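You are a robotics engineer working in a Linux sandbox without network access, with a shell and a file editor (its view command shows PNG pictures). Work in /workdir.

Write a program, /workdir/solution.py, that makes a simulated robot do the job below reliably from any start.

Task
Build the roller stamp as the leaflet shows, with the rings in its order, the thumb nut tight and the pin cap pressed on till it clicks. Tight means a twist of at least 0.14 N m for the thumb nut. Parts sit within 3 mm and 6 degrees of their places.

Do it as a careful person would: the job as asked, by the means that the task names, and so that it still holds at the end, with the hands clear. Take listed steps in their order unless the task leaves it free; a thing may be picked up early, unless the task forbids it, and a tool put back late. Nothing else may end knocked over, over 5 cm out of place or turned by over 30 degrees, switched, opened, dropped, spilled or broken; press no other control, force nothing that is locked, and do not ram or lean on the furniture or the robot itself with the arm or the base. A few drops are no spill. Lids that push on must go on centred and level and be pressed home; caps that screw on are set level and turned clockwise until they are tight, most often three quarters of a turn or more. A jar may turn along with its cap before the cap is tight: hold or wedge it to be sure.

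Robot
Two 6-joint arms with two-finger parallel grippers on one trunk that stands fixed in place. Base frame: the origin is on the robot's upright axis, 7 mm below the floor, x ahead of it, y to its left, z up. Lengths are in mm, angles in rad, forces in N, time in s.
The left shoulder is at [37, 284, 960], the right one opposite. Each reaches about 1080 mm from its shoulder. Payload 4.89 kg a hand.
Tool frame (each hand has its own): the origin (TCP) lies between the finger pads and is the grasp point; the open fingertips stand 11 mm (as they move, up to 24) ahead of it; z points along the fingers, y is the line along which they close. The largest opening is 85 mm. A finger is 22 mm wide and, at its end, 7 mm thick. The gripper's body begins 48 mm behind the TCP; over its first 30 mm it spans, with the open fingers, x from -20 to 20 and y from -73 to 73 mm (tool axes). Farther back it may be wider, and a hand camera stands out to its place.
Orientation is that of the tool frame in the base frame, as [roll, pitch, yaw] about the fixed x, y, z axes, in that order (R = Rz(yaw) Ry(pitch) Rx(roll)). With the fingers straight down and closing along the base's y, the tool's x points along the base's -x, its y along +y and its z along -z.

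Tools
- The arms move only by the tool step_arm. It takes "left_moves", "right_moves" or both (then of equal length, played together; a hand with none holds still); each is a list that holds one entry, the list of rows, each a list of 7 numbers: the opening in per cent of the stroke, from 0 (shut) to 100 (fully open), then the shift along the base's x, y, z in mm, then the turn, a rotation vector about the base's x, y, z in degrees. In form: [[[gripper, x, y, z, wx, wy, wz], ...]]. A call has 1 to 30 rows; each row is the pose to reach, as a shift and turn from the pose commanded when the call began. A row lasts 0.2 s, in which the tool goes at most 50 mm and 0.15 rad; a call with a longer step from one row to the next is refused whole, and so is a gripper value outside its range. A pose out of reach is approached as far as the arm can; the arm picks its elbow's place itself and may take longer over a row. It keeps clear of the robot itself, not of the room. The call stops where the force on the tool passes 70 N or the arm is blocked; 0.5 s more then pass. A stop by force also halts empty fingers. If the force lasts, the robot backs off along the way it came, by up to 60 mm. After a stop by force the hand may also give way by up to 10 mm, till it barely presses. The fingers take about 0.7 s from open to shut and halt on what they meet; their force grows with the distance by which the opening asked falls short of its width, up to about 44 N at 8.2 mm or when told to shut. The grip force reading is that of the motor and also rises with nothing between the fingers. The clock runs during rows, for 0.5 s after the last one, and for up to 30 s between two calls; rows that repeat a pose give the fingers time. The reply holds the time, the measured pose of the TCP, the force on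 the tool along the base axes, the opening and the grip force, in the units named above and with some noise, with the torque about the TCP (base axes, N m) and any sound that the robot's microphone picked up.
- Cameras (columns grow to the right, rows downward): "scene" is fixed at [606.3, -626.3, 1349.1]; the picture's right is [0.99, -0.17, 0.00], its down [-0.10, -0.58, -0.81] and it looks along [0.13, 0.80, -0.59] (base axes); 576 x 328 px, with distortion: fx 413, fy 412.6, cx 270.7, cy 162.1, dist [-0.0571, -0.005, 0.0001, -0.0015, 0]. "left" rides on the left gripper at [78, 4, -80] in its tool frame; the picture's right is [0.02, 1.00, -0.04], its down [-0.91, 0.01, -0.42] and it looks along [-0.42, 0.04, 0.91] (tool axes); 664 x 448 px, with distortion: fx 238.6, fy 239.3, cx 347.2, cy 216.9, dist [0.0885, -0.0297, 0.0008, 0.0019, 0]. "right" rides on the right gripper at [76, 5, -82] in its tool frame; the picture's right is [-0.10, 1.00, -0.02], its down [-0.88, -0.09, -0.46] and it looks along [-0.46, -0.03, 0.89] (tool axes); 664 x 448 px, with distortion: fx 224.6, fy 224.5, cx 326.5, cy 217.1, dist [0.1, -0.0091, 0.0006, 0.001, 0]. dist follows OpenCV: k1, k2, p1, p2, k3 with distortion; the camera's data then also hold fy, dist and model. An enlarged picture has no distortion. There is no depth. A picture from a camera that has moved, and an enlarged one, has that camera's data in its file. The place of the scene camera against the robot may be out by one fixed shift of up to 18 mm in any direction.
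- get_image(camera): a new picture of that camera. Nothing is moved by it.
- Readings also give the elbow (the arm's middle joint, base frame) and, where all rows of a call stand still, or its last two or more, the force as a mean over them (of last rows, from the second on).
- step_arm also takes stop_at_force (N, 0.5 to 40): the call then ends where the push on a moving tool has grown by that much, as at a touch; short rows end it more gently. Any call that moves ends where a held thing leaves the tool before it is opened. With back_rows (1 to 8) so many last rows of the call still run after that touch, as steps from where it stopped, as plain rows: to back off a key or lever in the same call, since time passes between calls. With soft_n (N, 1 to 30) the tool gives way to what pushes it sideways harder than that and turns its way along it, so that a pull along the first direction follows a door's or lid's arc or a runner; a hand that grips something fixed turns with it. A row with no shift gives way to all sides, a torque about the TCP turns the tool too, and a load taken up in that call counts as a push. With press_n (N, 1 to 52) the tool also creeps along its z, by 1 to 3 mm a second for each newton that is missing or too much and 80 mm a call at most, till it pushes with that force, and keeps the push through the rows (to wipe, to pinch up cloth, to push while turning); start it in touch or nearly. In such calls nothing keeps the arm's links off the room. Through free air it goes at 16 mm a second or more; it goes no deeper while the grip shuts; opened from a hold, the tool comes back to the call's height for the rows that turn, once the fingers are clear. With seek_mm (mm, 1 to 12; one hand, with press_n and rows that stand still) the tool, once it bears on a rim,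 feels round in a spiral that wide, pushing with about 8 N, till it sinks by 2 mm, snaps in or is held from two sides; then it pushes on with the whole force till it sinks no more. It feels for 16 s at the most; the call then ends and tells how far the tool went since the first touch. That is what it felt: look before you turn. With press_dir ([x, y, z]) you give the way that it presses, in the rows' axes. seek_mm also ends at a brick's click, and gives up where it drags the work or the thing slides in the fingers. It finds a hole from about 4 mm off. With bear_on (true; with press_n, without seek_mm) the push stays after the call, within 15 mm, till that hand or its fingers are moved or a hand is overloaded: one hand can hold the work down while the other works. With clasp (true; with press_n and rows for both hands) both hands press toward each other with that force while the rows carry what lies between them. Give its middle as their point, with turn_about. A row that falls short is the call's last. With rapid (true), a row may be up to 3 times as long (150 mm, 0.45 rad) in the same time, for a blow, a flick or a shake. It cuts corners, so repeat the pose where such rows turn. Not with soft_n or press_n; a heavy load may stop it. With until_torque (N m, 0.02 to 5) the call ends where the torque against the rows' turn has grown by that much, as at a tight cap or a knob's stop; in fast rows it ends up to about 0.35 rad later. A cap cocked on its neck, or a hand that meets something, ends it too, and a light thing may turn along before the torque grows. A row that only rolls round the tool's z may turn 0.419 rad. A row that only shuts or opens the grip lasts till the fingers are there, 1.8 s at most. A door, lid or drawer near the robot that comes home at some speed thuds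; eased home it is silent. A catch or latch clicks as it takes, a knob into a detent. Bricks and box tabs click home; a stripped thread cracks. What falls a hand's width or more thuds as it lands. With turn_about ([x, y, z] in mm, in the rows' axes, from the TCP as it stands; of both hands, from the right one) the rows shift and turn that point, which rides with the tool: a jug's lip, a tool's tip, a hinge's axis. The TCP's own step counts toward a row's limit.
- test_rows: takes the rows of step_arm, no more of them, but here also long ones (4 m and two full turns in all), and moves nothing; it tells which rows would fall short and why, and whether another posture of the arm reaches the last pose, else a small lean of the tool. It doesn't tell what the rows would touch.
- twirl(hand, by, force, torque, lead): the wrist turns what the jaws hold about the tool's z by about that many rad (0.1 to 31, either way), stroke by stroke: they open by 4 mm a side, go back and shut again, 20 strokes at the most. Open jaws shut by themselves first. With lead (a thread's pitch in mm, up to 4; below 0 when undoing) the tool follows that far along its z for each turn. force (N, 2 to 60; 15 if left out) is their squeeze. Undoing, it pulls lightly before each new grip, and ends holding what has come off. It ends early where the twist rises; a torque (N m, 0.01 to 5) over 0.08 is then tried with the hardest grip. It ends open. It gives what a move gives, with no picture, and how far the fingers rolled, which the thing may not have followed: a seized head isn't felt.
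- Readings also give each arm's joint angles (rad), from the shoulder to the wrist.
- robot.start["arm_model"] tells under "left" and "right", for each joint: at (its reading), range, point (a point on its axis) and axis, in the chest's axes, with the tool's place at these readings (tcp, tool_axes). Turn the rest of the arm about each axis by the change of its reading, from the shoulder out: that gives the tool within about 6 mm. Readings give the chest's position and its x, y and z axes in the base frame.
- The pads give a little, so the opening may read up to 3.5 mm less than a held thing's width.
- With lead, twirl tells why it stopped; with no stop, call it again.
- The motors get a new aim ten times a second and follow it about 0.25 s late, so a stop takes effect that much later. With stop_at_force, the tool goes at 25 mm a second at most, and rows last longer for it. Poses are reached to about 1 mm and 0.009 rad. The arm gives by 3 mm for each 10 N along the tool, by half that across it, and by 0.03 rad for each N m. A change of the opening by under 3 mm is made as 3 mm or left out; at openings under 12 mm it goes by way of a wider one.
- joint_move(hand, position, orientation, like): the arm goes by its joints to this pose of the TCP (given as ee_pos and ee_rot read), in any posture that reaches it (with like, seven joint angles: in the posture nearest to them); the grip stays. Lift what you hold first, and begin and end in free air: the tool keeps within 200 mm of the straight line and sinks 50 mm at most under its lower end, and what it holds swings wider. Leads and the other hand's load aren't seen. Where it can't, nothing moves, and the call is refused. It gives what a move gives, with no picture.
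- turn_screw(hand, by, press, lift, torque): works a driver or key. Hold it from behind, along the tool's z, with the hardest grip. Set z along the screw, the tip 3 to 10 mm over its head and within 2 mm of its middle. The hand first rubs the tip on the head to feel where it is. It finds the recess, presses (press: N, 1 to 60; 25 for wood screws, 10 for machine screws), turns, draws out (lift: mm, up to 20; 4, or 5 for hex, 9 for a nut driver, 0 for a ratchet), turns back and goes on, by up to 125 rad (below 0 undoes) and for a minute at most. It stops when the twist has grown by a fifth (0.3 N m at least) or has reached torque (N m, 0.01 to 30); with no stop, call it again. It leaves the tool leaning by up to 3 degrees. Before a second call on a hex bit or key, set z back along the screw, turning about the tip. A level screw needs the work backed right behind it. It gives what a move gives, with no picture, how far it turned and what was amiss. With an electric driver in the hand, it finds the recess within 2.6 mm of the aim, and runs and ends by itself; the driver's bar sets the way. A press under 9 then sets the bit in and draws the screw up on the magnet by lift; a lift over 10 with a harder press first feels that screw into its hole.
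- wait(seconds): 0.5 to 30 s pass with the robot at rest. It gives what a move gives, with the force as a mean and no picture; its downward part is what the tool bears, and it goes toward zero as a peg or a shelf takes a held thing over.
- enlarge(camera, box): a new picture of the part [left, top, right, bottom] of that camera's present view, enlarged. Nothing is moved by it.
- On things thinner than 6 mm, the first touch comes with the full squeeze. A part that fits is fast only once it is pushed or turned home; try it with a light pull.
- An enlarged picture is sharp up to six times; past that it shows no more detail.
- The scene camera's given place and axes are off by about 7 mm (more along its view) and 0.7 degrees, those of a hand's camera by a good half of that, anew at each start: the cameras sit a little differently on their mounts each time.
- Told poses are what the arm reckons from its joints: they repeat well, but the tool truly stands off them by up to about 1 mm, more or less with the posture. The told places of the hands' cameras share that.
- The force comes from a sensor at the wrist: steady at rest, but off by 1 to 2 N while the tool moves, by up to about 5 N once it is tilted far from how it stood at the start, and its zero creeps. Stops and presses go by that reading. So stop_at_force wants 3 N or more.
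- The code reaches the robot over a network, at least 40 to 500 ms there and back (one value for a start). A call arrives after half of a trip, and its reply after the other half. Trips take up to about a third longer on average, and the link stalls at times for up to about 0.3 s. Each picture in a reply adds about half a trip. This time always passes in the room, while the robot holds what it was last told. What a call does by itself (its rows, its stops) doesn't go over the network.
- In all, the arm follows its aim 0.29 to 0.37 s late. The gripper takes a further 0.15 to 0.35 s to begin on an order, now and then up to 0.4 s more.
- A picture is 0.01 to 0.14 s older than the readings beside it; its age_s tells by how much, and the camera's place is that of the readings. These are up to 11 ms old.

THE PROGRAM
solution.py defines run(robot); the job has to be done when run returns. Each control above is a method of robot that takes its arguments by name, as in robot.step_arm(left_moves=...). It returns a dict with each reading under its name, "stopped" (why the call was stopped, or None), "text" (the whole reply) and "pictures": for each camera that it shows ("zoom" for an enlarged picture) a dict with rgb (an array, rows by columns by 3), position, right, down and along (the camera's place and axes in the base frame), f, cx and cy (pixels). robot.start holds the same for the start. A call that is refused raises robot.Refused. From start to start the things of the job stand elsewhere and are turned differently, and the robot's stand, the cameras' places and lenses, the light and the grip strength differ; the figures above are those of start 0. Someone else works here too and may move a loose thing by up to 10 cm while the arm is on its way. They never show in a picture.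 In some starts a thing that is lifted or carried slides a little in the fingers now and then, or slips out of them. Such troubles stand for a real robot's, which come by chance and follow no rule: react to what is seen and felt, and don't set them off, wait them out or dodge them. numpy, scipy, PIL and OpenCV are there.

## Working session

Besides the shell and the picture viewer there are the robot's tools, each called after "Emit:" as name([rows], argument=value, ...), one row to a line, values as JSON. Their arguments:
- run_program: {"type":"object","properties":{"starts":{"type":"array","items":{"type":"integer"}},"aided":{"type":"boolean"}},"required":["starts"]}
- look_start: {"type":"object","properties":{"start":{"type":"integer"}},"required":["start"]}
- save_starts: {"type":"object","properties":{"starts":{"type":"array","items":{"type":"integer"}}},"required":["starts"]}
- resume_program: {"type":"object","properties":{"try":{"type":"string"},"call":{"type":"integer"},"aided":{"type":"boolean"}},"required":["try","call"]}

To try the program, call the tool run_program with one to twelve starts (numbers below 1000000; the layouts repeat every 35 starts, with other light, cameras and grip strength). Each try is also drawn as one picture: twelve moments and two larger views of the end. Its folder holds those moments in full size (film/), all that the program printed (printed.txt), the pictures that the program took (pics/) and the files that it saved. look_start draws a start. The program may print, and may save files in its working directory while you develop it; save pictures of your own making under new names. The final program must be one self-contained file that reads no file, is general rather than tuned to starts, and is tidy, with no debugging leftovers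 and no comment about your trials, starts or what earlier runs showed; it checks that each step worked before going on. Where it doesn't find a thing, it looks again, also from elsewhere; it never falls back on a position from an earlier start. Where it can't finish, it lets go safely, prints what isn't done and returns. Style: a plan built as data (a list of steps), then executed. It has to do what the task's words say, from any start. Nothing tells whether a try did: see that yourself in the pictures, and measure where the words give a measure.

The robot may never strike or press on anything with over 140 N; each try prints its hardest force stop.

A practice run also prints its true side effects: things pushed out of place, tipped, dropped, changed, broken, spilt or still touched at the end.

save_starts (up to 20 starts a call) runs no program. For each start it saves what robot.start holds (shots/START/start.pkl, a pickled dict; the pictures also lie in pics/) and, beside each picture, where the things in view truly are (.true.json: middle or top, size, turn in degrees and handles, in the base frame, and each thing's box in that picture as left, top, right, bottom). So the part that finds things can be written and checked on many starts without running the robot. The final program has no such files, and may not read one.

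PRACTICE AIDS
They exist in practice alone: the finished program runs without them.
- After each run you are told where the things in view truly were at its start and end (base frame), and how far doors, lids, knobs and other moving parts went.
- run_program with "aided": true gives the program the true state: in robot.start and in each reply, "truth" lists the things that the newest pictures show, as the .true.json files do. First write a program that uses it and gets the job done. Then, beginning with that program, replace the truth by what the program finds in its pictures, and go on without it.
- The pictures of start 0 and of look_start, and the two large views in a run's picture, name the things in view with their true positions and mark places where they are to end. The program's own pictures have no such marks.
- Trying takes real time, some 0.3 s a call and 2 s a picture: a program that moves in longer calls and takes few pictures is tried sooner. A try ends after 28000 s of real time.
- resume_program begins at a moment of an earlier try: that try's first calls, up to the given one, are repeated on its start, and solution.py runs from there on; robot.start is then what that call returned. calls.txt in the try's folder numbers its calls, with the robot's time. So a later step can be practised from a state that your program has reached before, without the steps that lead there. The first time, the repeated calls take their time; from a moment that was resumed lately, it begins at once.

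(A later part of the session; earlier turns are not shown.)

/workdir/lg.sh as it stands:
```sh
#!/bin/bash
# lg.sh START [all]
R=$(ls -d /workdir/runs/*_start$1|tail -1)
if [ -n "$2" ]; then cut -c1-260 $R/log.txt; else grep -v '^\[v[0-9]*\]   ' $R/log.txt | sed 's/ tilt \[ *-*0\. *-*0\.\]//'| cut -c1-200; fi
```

Emit:
run_program(starts=[1,24,33], aided=true)

```text
start 1: the program ran to its end; ended at 144 s after 81 calls; force stops 0; side effects: none; picture: runs/022_start1/film.png
truly, at the start (base frame, mm): roller stamp handle middle [890.0, 58.0, 787.0], turned -2.0 degrees; roller hub middle [929.0, -105.0, 773.0], turned 167.0 degrees; blue bone ring middle [779.0, -154.0, 754.0], turned 55.0 degrees; red heart ring middle [694.0, -82.0, 754.0], turned -94.0 degrees; yellow paw ring middle [763.0, 164.0, 754.0], turned 156.0 degrees; green dot ring middle [767.0, -86.0, 754.0], turned -173.0 degrees; side disc middle [877.0, -150.0, 752.0], turned 10.0 degrees; ink roller middle [664.0, 125.0, 774.0], turned -133.0 degrees; thumb nut middle [851.0, -75.0, 755.0], turned -172.0 degrees; pin cap middle [759.0, -7.0, 755.0], turned 43.0 degrees; battery lamp middle [746.0, 294.0, 784.0], turned -73.0 degrees; yellow baby t-shirt middle [883.0, -421.0, 771.0], its own corners (two of the hem, then the upper outer ends) [[858.0, -470.0, 750.0], [824.0, -411.0, 750.0], [851.0, -375.0, 749.0], [954.0, -495.0, 749.0]], the middle of its top edge [874.0, -392.0, 778.0], 28% lying open; light box lid middle [868.0, 267.0, 763.0], turned -100.0 degrees
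truly, at the end (base frame, mm): roller stamp handle middle [890.0, 58.0, 787.0], turned -2.0 degrees; roller hub middle [929.0, -105.0, 773.0], turned 167.0 degrees; blue bone ring middle [779.0, -154.0, 754.0], turned 55.0 degrees; red heart ring middle [694.0, -82.0, 754.0], turned -94.0 degrees; yellow paw ring middle [763.0, 164.0, 754.0], turned 156.0 degrees; green dot ring middle [767.0, -86.0, 754.0], turned -173.0 degrees; side disc middle [877.0, -150.0, 752.0], turned 10.0 degrees; thumb nut middle [851.0, -75.0, 755.0], turned -172.0 degrees; pin cap middle [759.0, -7.0, 755.0], turned 43.0 degrees; battery lamp middle [746.0, 294.0, 784.0], turned -73.0 degrees; light box case middle [803.0, 439.0, 795.0], turned -77.0 degrees; yellow baby t-shirt middle [883.0, -421.0, 771.0], its own corners (two of the hem, then the upper outer ends) [[858.0, -470.0, 750.0], [824.0, -411.0, 750.0], [851.0, -375.0, 749.0], [954.0, -495.0, 749.0]], the middle of its top edge [874.0, -392.0, 778.0], 28% lying open; light box lid middle [868.0, 267.0, 763.0], turned -100.0 degrees
Setback in the step 'lay the handle where both hands can work on it': the left hand fell short.
Setback in the step 'lay the handle where both hands can work on it': the left hand fell short.
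Setback in the step 'lay the handle where both hands can work on it': the left hand fell short.
Setback in the step 'lay the handle where both hands can work on it': the left hand fell short.
Setback in the step 'lay the handle where both hands can work on it': the left hand fell short.
Setback in the step 'lay the handle where both hands can work on it': the left hand fell short.
Setback in the step 'lay the handle where both hands can work on it': the left hand fell short.
Setback in the step 'lay the handle where both hands can work on it': the left hand fell short.
Not done: lay the handle where both hands can work on it; put the hub on the axle; put ring 1 on the hub; put ring 2 on the hub; put ring 3 on the hub; put ring 4 on the hub; put the side disc on the axle; set the thumb nut on the thread; tighten the thumb nut; put the ink roller on the pin; set the pin cap on the pin; press the pin cap on till it clicks; take the hands away.

start 24: the program ran to its end; ended at 722 s after 311 calls; force stops 0; side effects: none; picture: runs/022_start24/film.png
truly, at the start (base frame, mm): roller stamp handle middle [764.0, -36.0, 779.0], turned 168.0 degrees; roller hub middle [738.0, 97.0, 765.0], turned 60.0 degrees; red heart ring middle [758.0, -228.0, 746.0], turned 62.0 degrees; green dot ring middle [635.0, -59.0, 746.0], turned -120.0 degrees; yellow paw ring middle [784.0, -128.0, 746.0], turned -177.0 degrees; blue bone ring middle [870.0, 92.0, 746.0], turned 123.0 degrees; side disc middle [628.0, -140.0, 744.0], turned 27.0 degrees; ink roller middle [845.0, -140.0, 766.0], turned 101.0 degrees; thumb nut middle [722.0, 188.0, 747.0], turned -1.0 degrees; pin cap middle [632.0, 186.0, 747.0], turned -138.0 degrees; battery lamp middle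 [652.0, 277.0, 774.0], turned -49.0 degrees; light box lid middle [828.0, 231.0, 754.0], turned -89.0 degrees; yellow baby t-shirt middle [762.0, -448.0, 762.0], its own corners (two of the hem, then the upper outer ends) [[730.0, -493.0, 741.0], [705.0, -430.0, 741.0], [737.0, -398.0, 741.0], [821.0, -533.0, 741.0]], the middle of its top edge [757.0, -419.0, 770.0], 28% lying open; light box case middle [806.0, 417.0, 784.0], turned -97.0 degrees
truly, at the end (base frame, mm): roller stamp handle middle [715.0, -62.0, 779.0], turned 79.0 degrees; roller hub middle [720.0, -30.0, 773.0], turned 66.0 degrees; red heart ring middle [723.0, -32.0, 799.0], turned 120.0 degrees; green dot ring middle [635.0, -59.0, 746.0], turned -120.0 degrees; yellow paw ring middle [784.0, -128.0, 746.0], turned -177.0 degrees; blue bone ring middle [870.0, 92.0, 746.0], turned 123.0 degrees; side disc middle [628.0, -140.0, 744.0], turned 27.0 degrees; ink roller middle [845.0, -140.0, 766.0], turned 101.0 degrees; thumb nut middle [722.0, 188.0, 747.0], turned -1.0 degrees; pin cap middle [632.0, 186.0, 747.0], turned -138.0 degrees; battery lamp middle [652.0, 277.0, 774.0], turned -49.0 degrees; yellow baby t-shirt middle [762.0, -448.0, 762.0], its own corners (two of the hem, then the upper outer ends) [[730.0, -493.0, 741.0], [705.0, -430.0, 741.0], [737.0, -398.0, 741.0], [821.0, -533.0, 741.0]], the middle of its top edge [757.0, -419.0, 770.0], 28% lying open; light box case middle [806.0, 417.0, 784.0], turned -97.0 degrees; red kennel layer middle [764.0, 563.0, 783.0], turned -89.0 degrees; teal tree layer middle [819.0, 565.0, 783.0], turned -89.0 degrees; white diffuser middle [847.0, 565.0, 783.0], turned -89.0 degrees
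Setback in the step 'put ring 1 on the hub': the right hand was stopped: stopped in row 1 (right hand): the held thing left the tool; the commanded pose is now the measured one.
Setback in the step 'put ring 1 on the hub': the red ring is not to be seen.
Setback in the step 'put ring 1 on the hub': the red ring is no longer where it was.
Setback in the step 'put ring 1 on the hub': the red ring is no longer where it was.
Setback in the step 'put ring 1 on the hub': the red ring is not to be seen.
Setback in the step 'put ring 1 on the hub': the red ring is not to be seen.
Setback in the step 'put ring 1 on the hub': the red ring is no longer where it was.
Setback in the step 'put ring 1 on the hub': the red ring is not to be seen.
Not done: put ring 1 on the hub; put ring 2 on the hub; put ring 3 on the hub; put ring 4 on the hub; put the side disc on the axle; set the thumb nut on the thread; tighten the thumb nut; put the ink roller on the pin; set the pin cap on the pin; press the pin cap on till it clicks; take the hands away.

start 33: the program ran to its end; ended at 1157 s after 561 calls; force stops 0; side effects: none; picture: runs/022_start33/film.png
truly, at the start (base frame, mm): roller stamp handle middle [751.0, -43.0, 778.0], turned 106.0 degrees; roller hub middle [799.0, 137.0, 765.0], turned -74.0 degrees; blue bone ring middle [741.0, -309.0, 746.0], turned -27.0 degrees; green dot ring middle [894.0, 80.0, 746.0], turned -14.0 degrees; yellow paw ring middle [794.0, -163.0, 746.0], turned -106.0 degrees; red heart ring middle [983.0, 107.0, 746.0], turned 83.0 degrees; side disc middle [737.0, 162.0, 744.0], turned -92.0 degrees; ink roller middle [883.0, -210.0, 766.0], turned 124.0 degrees; thumb nut middle [929.0, -5.0, 747.0], turned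 11.0 degrees; pin cap middle [837.0, 2.0, 747.0], turned 56.0 degrees; battery lamp middle [802.0, 219.0, 777.0], turned -49.0 degrees; yellow baby t-shirt middle [840.0, -484.0, 763.0], its own corners (two of the hem, then the upper outer ends) [[808.0, -529.0, 742.0], [784.0, -466.0, 742.0], [816.0, -434.0, 741.0], [899.0, -569.0, 741.0]], the middle of its top edge [836.0, -455.0, 770.0], 28% lying open
truly, at the end (base frame, mm): roller stamp handle middle [754.0, -46.0, 778.0], turned 105.0 degrees; roller hub middle [746.0, -16.0, 773.0], turned -150.0 degrees; blue bone ring middle [746.0, -16.0, 758.0], turned 91.0 degrees; green dot ring middle [746.0, -16.0, 769.0], turned -89.0 degrees; yellow paw ring middle [746.0, -16.0, 780.0], turned -29.0 degrees; red heart ring middle [746.0, -16.0, 791.0], turned -29.0 degrees; side disc middle [745.0, -16.0, 801.0], turned -127.0 degrees; ink roller middle [736.0, 21.0, 774.0], turned -131.0 degrees; thumb nut middle [746.0, -16.0, 813.0], turned -58.0 degrees; pin cap middle [837.0, 2.0, 747.0], turned 56.0 degrees; red kennel layer middle [809.0, 535.0, 787.0], turned -86.0 degrees; battery lamp middle [802.0, 219.0, 777.0], turned -49.0 degrees; yellow baby t-shirt middle [840.0, -484.0, 763.0], its own corners (two of the hem, then the upper outer ends) [[808.0, -529.0, 742.0], [784.0, -466.0, 742.0], [816.0, -434.0, 741.0], [899.0, -569.0, 741.0]], the middle of its top edge [836.0, -455.0, 770.0], 28% lying open; green grass layer middle [839.0, 537.0, 787.0], turned -86.0 degrees; teal tree layer middle [869.0, 539.0, 787.0], turned -86.0 degrees
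Setback in the step 'put ring 1 on the hub': the right hand was stopped: stopped in row 4 (right hand): the held thing left the tool; the commanded pose is now the measured one.
Setback in the step 'put ring 1 on the hub': the blue ring does not sit in its place.
Setback in the step 'put ring 2 on the hub': the left hand was stopped: stopped in row 8 (left hand): the held thing left the tool; the commanded pose is now the measured one.
Setback in the step 'put ring 2 on the hub': the left hand was stopped: stopped in row 1 (left hand): the held thing left the tool; the commanded pose is now the measured one.
Setback in the step 'put ring 3 on the hub': the yellow ring does not sit in its place.
The thumb nut took a twist of 0.23 N m.
Setback in the step 'set the pin cap on the pin': the left hand fell short.
Setback in the step 'set the pin cap on the pin': the left hand fell short.
Setback in the step 'set the pin cap on the pin': the left hand fell short.
Setback in the step 'set the pin cap on the pin': the left hand fell short.
Setback in the step 'set the pin cap on the pin': the left hand fell short.
Setback in the step 'set the pin cap on the pin': the left hand fell short.
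Setback in the step 'set the pin cap on the pin': the left hand fell short.
Setback in the step 'set the pin cap on the pin': the left hand fell short.
Not done: set the pin cap on the pin; press the pin cap on till it clicks; take the hands away.
```

```bash
cd /workdir; for s in 1 24 33; do echo "--- $s"; ./lg.sh $s | grep -E 'SETBACK|PRINT|REFUSED|stock|twist|found|===== (2|14)|None'; done
```

```text
--- 1
[v12] stock: table 748.453 scale 1.026 true 1.028 missing set() unsure set()
[v14] ===== 2 lay the handle where both hands can work on it call 33 real 51
[v14] PRINT Setback in the step 'lay the handle where both hands can work on it': the left hand fell short.
[v14] PRINT Setback in the step 'lay the handle where both hands can work on it': the left hand fell short.
[v14] PRINT Setback in the step 'lay the handle where both hands can work on it': the left hand fell short.
[v14] PRINT Setback in the step 'lay the handle where both hands can work on it': the left hand fell short.
[v14] PRINT Setback in the step 'lay the handle where both hands can work on it': the left hand fell short.
[v14] PRINT Setback in the step 'lay the handle where both hands can work on it': the left hand fell short.
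[v14] PRINT Setback in the step 'lay the handle where both hands can work on it': the left hand fell short.
[v14] PRINT Setback in the step 'lay the handle where both hands can work on it': the left hand fell short.
[v14] PRINT Not done: lay the handle where both hands can work on it; put the hub on the axle; put ring 1 on the hub; put ring 2 on the hub; put ring 3 on the hub; put ring 4 on the hub; put the side 
--- 24
[v12] stock: table 740.459 scale 1.044 true 1.052 missing set() unsure set()
[v14] ===== 2 lay the handle where both hands can work on it call 33 real 56
[v32] SETBACK in slide_on the right hand was stopped: stopped in row 1 (right hand): the held thing left the tool; the commanded pose is now the measured one support 0.939
[v32] PRINT Setback in the step 'put ring 1 on the hub': the right hand was stopped: stopped in row 1 (right hand): the held thing left the tool; the commanded pose is now the measured one.
[v41] stock: table 740.459 scale 1.044 true 1.052 missing {'red ring'} unsure set()
[v41] PRINT Setback in the step 'put ring 1 on the hub': the red ring is not to be seen.
[v50] stock: table 740.459 scale 1.044 true 1.052 missing set() unsure {'red ring'}
[v50] found red ring [742.22 502.63 813.16] yaw 52.5 tilt [ 45.43 -34.91] up 0.0 TRUE [723. -32.] z [781.0, 818.0] yaw 120.0 tilt 25
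[v51] PRINT Setback in the step 'put ring 1 on the hub': the red ring is no longer where it was.
[v60] stock: table 740.459 scale 1.044 true 1.052 missing set() unsure {'red ring'}
[v60] found red ring [738.56 498.67 826.24] yaw 51.2 tilt [ 44.63 -35.94] up -0.0 TRUE [723. -32.] z [781.0, 818.0] yaw 120.0 tilt 25
[v61] PRINT Setback in the step 'put ring 1 on the hub': the red ring is no longer where it was.
[v70] stock: table 740.459 scale 1.044 true 1.052 missing {'red ring'} unsure {'red ring'}
[v70] PRINT Setback in the step 'put ring 1 on the hub': the red ring is not to be seen.
[v79] stock: table 740.459 scale 1.044 true 1.052 missing {'red ring'} unsure {'red ring'}
[v79] PRINT Setback in the step 'put ring 1 on the hub': the red ring is not to be seen.
[v88] stock: table 740.459 scale 1.044 true 1.052 missing set() unsure {'red ring'}
[v88] found red ring [743.19 583.83 812.28] yaw 59.6 tilt [ 49.43 -28.98] up 0.0 TRUE [723. -32.] z [781.0, 818.0] yaw 120.0 tilt 25
[v89] PRINT Setback in the step 'put ring 1 on the hub': the red ring is no longer where it was.
[v98] stock: table 740.459 scale 1.044 true 1.052 missing {'red ring'} unsure {'red ring'}
[v98] PRINT Setback in the step 'put ring 1 on the hub': the red ring is not to be seen.
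[v98] PRINT Not done: put ring 1 on the hub; put ring 2 on the hub; put ring 3 on the hub; put ring 4 on the hub; put the side disc on the axle; set the thumb nut on the thread; tighten the thumb nut;
--- 33
[v12] stock: table 740.543 scale 1.005 true 1.009 missing set() unsure set()
[v14] ===== 2 lay the handle where both hands can work on it call 33 real 55
[v23] PRINT Setback in the step 'put ring 1 on the hub': the right hand was stopped: stopped in row 4 (right hand): the held thing left the tool; the commanded pose is now the measured one.
[v32] stock: table 740.543 scale 1.005 true 1.009 missing set() unsure {'blue ring'}
[v32] found blue ring [ 756.31 -235.62  740.81] yaw -5.9 up 1.0 TRUE [ 757. -235.] z [740.0, 751.0] yaw -13.0
[v40] PRINT Setback in the step 'put ring 1 on the hub': the blue ring does not sit in its place.
[v47] transfer green ring None
[v51] PRINT Setback in the step 'put ring 2 on the hub': the left hand was stopped: stopped in row 8 (left hand): the held thing left the tool; the commanded pose is now the measured one.
[v60] stock: table 740.543 scale 1.005 true 1.009 missing set() unsure {'green ring'}
[v60] found green ring [837.24  44.06 741.  ] yaw 23.3 up 1.0 TRUE [838.  45.] z [740.0, 752.0] yaw -92.0 tilt 180
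[v65] SETBACK in slide_on the left hand was stopped: stopped in row 1 (left hand): the held thing left the tool; the commanded pose is now the measured one support 0.906
[v65] PRINT Setback in the step 'put ring 2 on the hub': the left hand was stopped: stopped in row 1 (left hand): the held thing left the tool; the commanded pose is now the measured one.
[v83] PRINT Setback in the step 'put ring 3 on the hub': the yellow ring does not sit in its place.
[v90] transfer red ring None
[v106] transfer thumb nut None
[v127] twist 0.2 grip 31.5 32.1
[v127] PRINT The thumb nut took a twist of 0.23 N m.
[v134] PRINT Setback in the step 'set the pin cap on the pin': the left hand fell short.
[v134] PRINT Setback in the step 'set the pin cap on the pin': the left hand fell short.
[v134] PRINT Setback in the step 'set the pin cap on the pin': the left hand fell short.
[v134] PRINT Setback in the step 'set the pin cap on the pin': the left hand fell short.
[v134] PRINT Setback in the step 'set the pin cap on the pin': the left hand fell short.
[v134] PRINT Setback in the step 'set the pin cap on the pin': the left hand fell short.
[v134] PRINT Setback in the step 'set the pin cap on the pin': the left hand fell short.
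[v134] PRINT Setback in the step 'set the pin cap on the pin': the left hand fell short.
[v134] PRINT Not done: set the pin cap on the pin; press the pin cap on till it clicks; take the hands away.
```

```bash
cd /workdir && cat build.sh && wc -l src/* && cat src/10_geometry* src/20_camera* src/30_hand*
```

```text
#!/bin/bash
cd /workdir; cat src/*.py "$@" > solution.py; python -c "import ast;ast.parse(open('solution.py').read())"; cat src/*.py > lib.py
   94 src/10_geometry.py
   93 src/20_camera.py
  144 src/30_hand.py
  184 src/40_shapes.py
   79 src/45_parts.py
  157 src/50_fit.py
  182 src/60_survey.py
   41 src/65_leaflet.py
   91 src/70_room.py
  211 src/80_bench.py
  111 src/82_handling.py
  122 src/84_building.py
   99 src/86_fastening.py
   64 src/90_plan.py
 1672 total
"""Builds the roller stamp that the leaflet shows.

The hand cameras find the parts and read the order of the rings.  The job is then laid out as a
list of steps, and each step is carried out and checked before the next one begins.
Lengths are in mm, angles in degrees unless a name says otherwise, poses are 4 x 4 matrices.
"""
import collections
import copy
import functools
import itertools
from dataclasses import dataclass, replace
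from typing import Callable

import cv2
import numpy as np
from scipy import ndimage
from scipy.optimize import least_squares
from scipy.spatial import ConvexHull
from scipy.spatial.transform import Rotation

UP = np.array([0.0, 0.0, 1.0])
FINGERS_DOWN = np.diag([-1.0, 1.0, -1.0])


class Setback(Exception):
    """A step did not work this time; it may be tried again."""


# ---------------------------------------------------------------------------------- geometry


def pose_of(position=(0, 0, 0), axes=None):
    pose = np.eye(4)
    pose[:3, 3] = position
    if axes is not None:
        pose[:3, :3] = axes
    return pose


def turn(vector):
    """The rotation matrix of a rotation vector."""
    return cv2.Rodrigues(np.radians(np.asarray(vector, float)))[0]


def turn_vector(axes):
    return Rotation.from_matrix(axes).as_rotvec(degrees=True)


def spin(angle):
    return turn([0, 0, angle])


def apply(pose, points):
    return np.asarray(points, float) @ pose[:3, :3].T + pose[:3, 3]


def inverse(pose):
    return pose_of(-pose[:3, 3] @ pose[:3, :3], pose[:3, :3].T)


def shifted(pose, shift):
    return pose_of(pose[:3, 3] + shift, pose[:3, :3])


def at_height(pose, z):
    return shifted(pose, UP * (z - pose[2, 3]))


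def nudged(pose, change):
    """The pose after a shift and a turn about its own origin, both given in the outer axes."""
    return pose_of(pose[:3, 3] + change[:3], turn(change[3:6]) @ pose[:3, :3])


def unit(vectors):
    return vectors / np.maximum(np.linalg.norm(vectors, axis=-1, keepdims=True), 1e-9)


def wrap(angle, period=360.0):
    return (angle + period / 2) % period - period / 2


def heading(vector):
    return np.degrees(np.arctan2(vector[1], vector[0]))


def swing(start, end):
    """The shortest rotation vector that takes one direction to another."""
    normal = np.cross(start, end)
    return unit(normal) * np.degrees(np.arctan2(np.linalg.norm(normal), np.dot(start, end)))


def tool_axes(yaw=0.0, tilt=0.0):
    """Fingers down and turned by yaw; a tilt above zero swings them away from the camera's side."""
    return spin(yaw) @ turn([0, -tilt, 0]) @ FINGERS_DOWN


# ----------------------------------------------------------------------------------- cameras


def camera_pose(picture):
    axes = np.column_stack([picture["right"], picture["down"], picture["along"]])
    return pose_of(picture["position"], Rotation.from_matrix(axes).as_matrix())


class Lens:
    """Maps points in a camera's frame to its pixels."""

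    def __init__(self, picture):
        self.focal = np.array([picture["f"], picture.get("fy", picture["f"])], float)
        self.centre = np.array([picture["cx"], picture["cy"]], float)
        self.dist = np.array(picture.get("dist", np.zeros(5)), float)
        self.size = np.array(picture["rgb"].shape[1::-1])

    def project(self, points):
        depth = np.maximum(points[..., 2], 0.1 * np.hypot(points[..., 0], points[..., 1]) + 1e-6)
        x, y = points[..., 0] / depth, points[..., 1] / depth
        if self.dist.any():
            k1, k2, p1, p2, k3 = self.dist
            r2 = np.minimum(x * x + y * y, 2.6)
            gain = 1 + r2 * (k1 + r2 * (k2 + r2 * k3))
            x, y = x * gain + 2 * p1 * x * y + p2 * (r2 + 2 * x * x), y * gain + 2 * p2 * x * y + p1 * (r2 + 2 * y * y)
        return np.stack([x, y], -1) * self.focal + self.centre

    def rays(self, pixels):
        flat = (np.asarray(pixels, float).reshape(-1, 1, 2) - self.centre) / self.focal
        flat = cv2.undistortPoints(flat, np.eye(3), self.dist)[:, 0]
        return unit(np.column_stack([flat, np.ones(len(flat))]))

    def covers(self, pixels, margin=0.0):
        return np.all((pixels >= margin) & (pixels <= self.size - 1 - margin), axis=-1)


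class View:
    """A picture of a hand camera, with the state of that hand when it was taken."""

    def __init__(self, picture, hand):
        self.hand = hand
        self.lens = Lens(picture)
        self.told = camera_pose(picture)
        self.tool = self.told @ inverse(hand.mount)
        self.gripper = Thing(gripper_shape(round(hand.opening)), self.tool)
        self.held = [hand.load.at(self.tool @ hand.load.pose)] if hand.load else []
        self.rgb = cv2.GaussianBlur(np.asarray(picture["rgb"], np.float32), (0, 0), 0.8)
        self.colours = None

    @property
    def pose(self):
        return self.told @ self.hand.correction

    @property
    def eye(self):
        return self.pose[:3, 3]

    def in_tool_frame(self):
        """The same picture, for measuring what the hand holds."""
        view = copy.copy(self)
        view.told, view.tool, view.gripper, view.held = self.hand.mount, np.eye(4), self.gripper.at(np.eye(4)), []
        return view

    def project(self, points):
        return self.lens.project(apply(inverse(self.pose), points))

    def rays(self, pixels):
        return self.lens.rays(pixels) @ self.pose[:3, :3].T

    def on_level(self, pixels, z):
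        rays = self.rays(pixels)
        return self.eye + rays * ((z - self.eye[2]) / np.minimum(rays[:, 2:], -1e-3))

    def pixels_per_mm(self, point):
        return self.lens.focal[0] / max(apply(inverse(self.pose), point)[2], 1.0)

    def silhouette(self, things, grow=0):
        """The pixels that the things cover, grown by so many pixels."""
        mask = np.zeros(self.lens.size[::-1], np.uint8)
        for thing in things:
            for solid in thing.shape.solids:
                points = apply(inverse(self.pose), thing.world(solid))
                if points[:, 2].min() > 1:
                    hull = cv2.convexHull(np.round(8 * self.lens.project(points)).astype(np.int32))
                    cv2.fillConvexPoly(mask, hull, 1, shift=3)
        return cv2.dilate(mask, np.ones((2 * grow + 1,) * 2, np.uint8)) > 0


def sample(image, pixels):
    """The image's values at a two-dimensional array of pixel positions."""
    return cv2.remap(image, pixels.astype(np.float32), None, cv2.INTER_LINEAR, borderMode=cv2.BORDER_REPLICATE)


# ------------------------------------------------------------------------------------- hands

STROKE = 85.0
FINE = 0.6  # as near as the arm can be brought to a pose
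UPPER_ARM, FOREARM, WRIST_OFFSET, WRIST_LINK, TOOL_LENGTH = 425.0, 392.0, 134.0, 100.0, 242.0
LONGEST_STRETCH = UPPER_ARM + FOREARM - 25.0
WIDEST_ROLL = 165.0


def fingertip(opening):
    """How far the fingertips stand ahead of the TCP: they swing on links as the jaws close."""
    return np.sqrt(57.1 ** 2 - (opening / 2 - 5.7) ** 2) - 32.7


class Hand:
    """One arm with its gripper and its camera."""

    def __init__(self, robot, side):
        self.robot, self.side = robot, side
        self.sign = 1.0 if side == "left" else -1.0
        self.clicked = False  # whether a click was heard since the hand last took a part
        self.read(robot.start)
        self.grip = min(self.opening, STROKE)
        self.shoulder = np.add(robot.start["chest position"], robot.start["arm_model"][side]["point"][0])
        picture = robot.start["pictures"][side]
        self.lens = Lens(picture)
        self.mount = inverse(self.pose) @ camera_pose(picture)
        self.correction = np.eye(4)
        self.load = None  # the part in the fingers, in the tool frame

    def read(self, reply):
        axes = Rotation.from_euler("xyz", reply[self.side + "_ee_rot"]).as_matrix()
        self.pose = pose_of(reply[self.side + "_ee_pos"], axes)
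        self.twist = float(reply[self.side + "_wrist_torque"][2])
        self.opening = float(reply[self.side + "_gripper_width"])
        self.clicked |= any(word in str(reply.get("heard")) for word in ("snap", "click"))
        return reply

    @property
    def grips(self):
        """Whether something keeps the fingers from closing as far as they were told."""
        return self.opening > self.grip + 2

    # what the arm can reach

    def bearing(self, pose):
        """The heading of the arm's plane when the tool is at this pose."""
        wrist = pose[:3, 3] - TOOL_LENGTH * pose[:3, 2] - self.shoulder
        return heading(wrist) + self.sign * np.degrees(np.arcsin(WRIST_OFFSET / np.hypot(*wrist[:2])))

    def wrist(self, pose):
        """The wrist's two joints when the tool is at this pose, and the normal of the arm's plane."""
        across = spin(self.bearing(pose))[:, 1]
        outer = pose[:3, 3] - TOOL_LENGTH * pose[:3, 2]
        return outer, outer - WRIST_LINK * unit(np.cross(pose[:3, 2], across)), across

    def posture(self, pose):
        """How far the arm is stretched at this pose, and how far its last joint is rolled."""
        outer, inner, across = self.wrist(pose)
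        arm = inner - self.shoulder
        return np.linalg.norm(arm - (arm @ across) * across), heading((inner - outer) @ pose[:3, :3])

    def bulk(self, pose, opening):
        """Points all over the gripper, the camera and the underside of the wrist."""
        points = np.vstack([gripper_shape(round(opening)).surface, CAMERA_SHAPE.surface])
        joints = [joint + ring_of(radius, -60) for joint in self.wrist(pose)[:2] for radius in (20, 40, 60)]
        return np.vstack([apply(pose, points), *joints])

    def distance(self, points):
        return np.linalg.norm((points - self.shoulder)[..., :2], axis=-1)

    def reaches(self, *poses):
        return all(stretch < LONGEST_STRETCH and abs(roll) < WIDEST_ROLL for stretch, roll in map(self.posture, poses))

    # moving

    def play(self, rows, **options):
        """Plays rows of shifts and turns with the present grip."""
        rows = [[100.0 * self.grip / STROKE, *map(float, row)] for row in rows]
        return self.read(self.robot.step_arm(**{self.side + "_moves": [rows]}, **options))

    def lean_and_yaw(self, pose):
        """The tool's lean from upright and its yaw, counted so that the wrist can turn through it."""
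        lean = swing(-UP, pose[:3, 2])
        bearing = self.bearing(pose)
        return np.append(lean, bearing + wrap(heading(turn(-lean) @ -pose[:3, 0]) - bearing))

    def way(self, goal, stride):
        """Evenly spaced poses on the straight way to a goal."""
        shift = goal[:3, 3] - self.pose[:3, 3]
        first, last = self.lean_and_yaw(self.pose), self.lean_and_yaw(goal)
        angle = np.linalg.norm((last - first)[:3]) + abs((last - first)[3])
        count = int(max(np.linalg.norm(shift) / stride, angle / 7.5)) + 1
        return [pose_of(self.pose[:3, 3] + step, turn(between[:3]) @ tool_axes(between[3]))
                for step, between in zip(np.linspace(0, shift, count + 1)[1:], np.linspace(first, last, count + 1)[1:])]

    def row_to(self, pose):
        return np.append(pose[:3, 3] - self.pose[:3, 3], turn_vector(pose[:3, :3] @ self.pose[:3, :3].T))

    def move(self, goal, within=2.0, stride=40.0):
        """Goes straight to a pose, and makes up for a miss of more than `within` mm or degrees."""
        for _ in range(3):
            if np.abs(self.row_to(goal)).max() < within:
                return
            way = self.way(goal, stride)
            for first in range(0, len(way), 21):
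                stopped = self.play([self.row_to(pose) for pose in way[first:first + 21]])["stopped"]
                if stopped:
                    raise Setback(f"the {self.side} hand was stopped: {stopped}")
        if np.abs(self.row_to(goal)).max() > 4 * within:
            raise Setback(f"the {self.side} hand fell short")

    def lower(self, depth, force, stride=4.0):
        """Goes straight down, and tells whether something stopped it with about that force."""
        count = min(int(depth / stride) + 1, 30)
        rows = [[0, 0, -depth * row / count, 0, 0, 0] for row in range(1, count + 1)]
        return bool(self.play(rows, stop_at_force=force)["stopped"])

    def press(self, force, seconds, **options):
        """Creeps straight down until it pushes with the force, and goes on pushing."""
        return self.play([np.zeros(6)] * min(round(5 * seconds), 30), press_n=force, press_dir=[0, 0, -1], **options)

        self.grip = float(np.clip(opening, 0, STROKE))
        return self.play([np.zeros(6)] * 3)

    def rest(self, seconds=0.5):
        return self.read(self.robot.wait(seconds=seconds))

    # looking

    def look(self):
        return View(self.robot.get_image(camera=self.side)["pictures"][self.side], self)

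    def look_at(self, points):
        """An enlarged picture that takes in these points."""
        pixels = self.lens.project(apply(inverse(self.pose @ self.mount @ self.correction), points))
        low, high = np.clip([pixels.min(0), pixels.max(0)], 0, self.lens.size)
        half = self.lens.size / 2 * max(*((high - low) / self.lens.size), 1 / 6)
        middle = np.clip((low + high) / 2, half, self.lens.size - half)
        box = [int(round(value)) for value in (*(middle - half), *(middle + half))]
        return View(self.robot.enlarge(camera=self.side, box=box)["pictures"]["zoom"], self)
```

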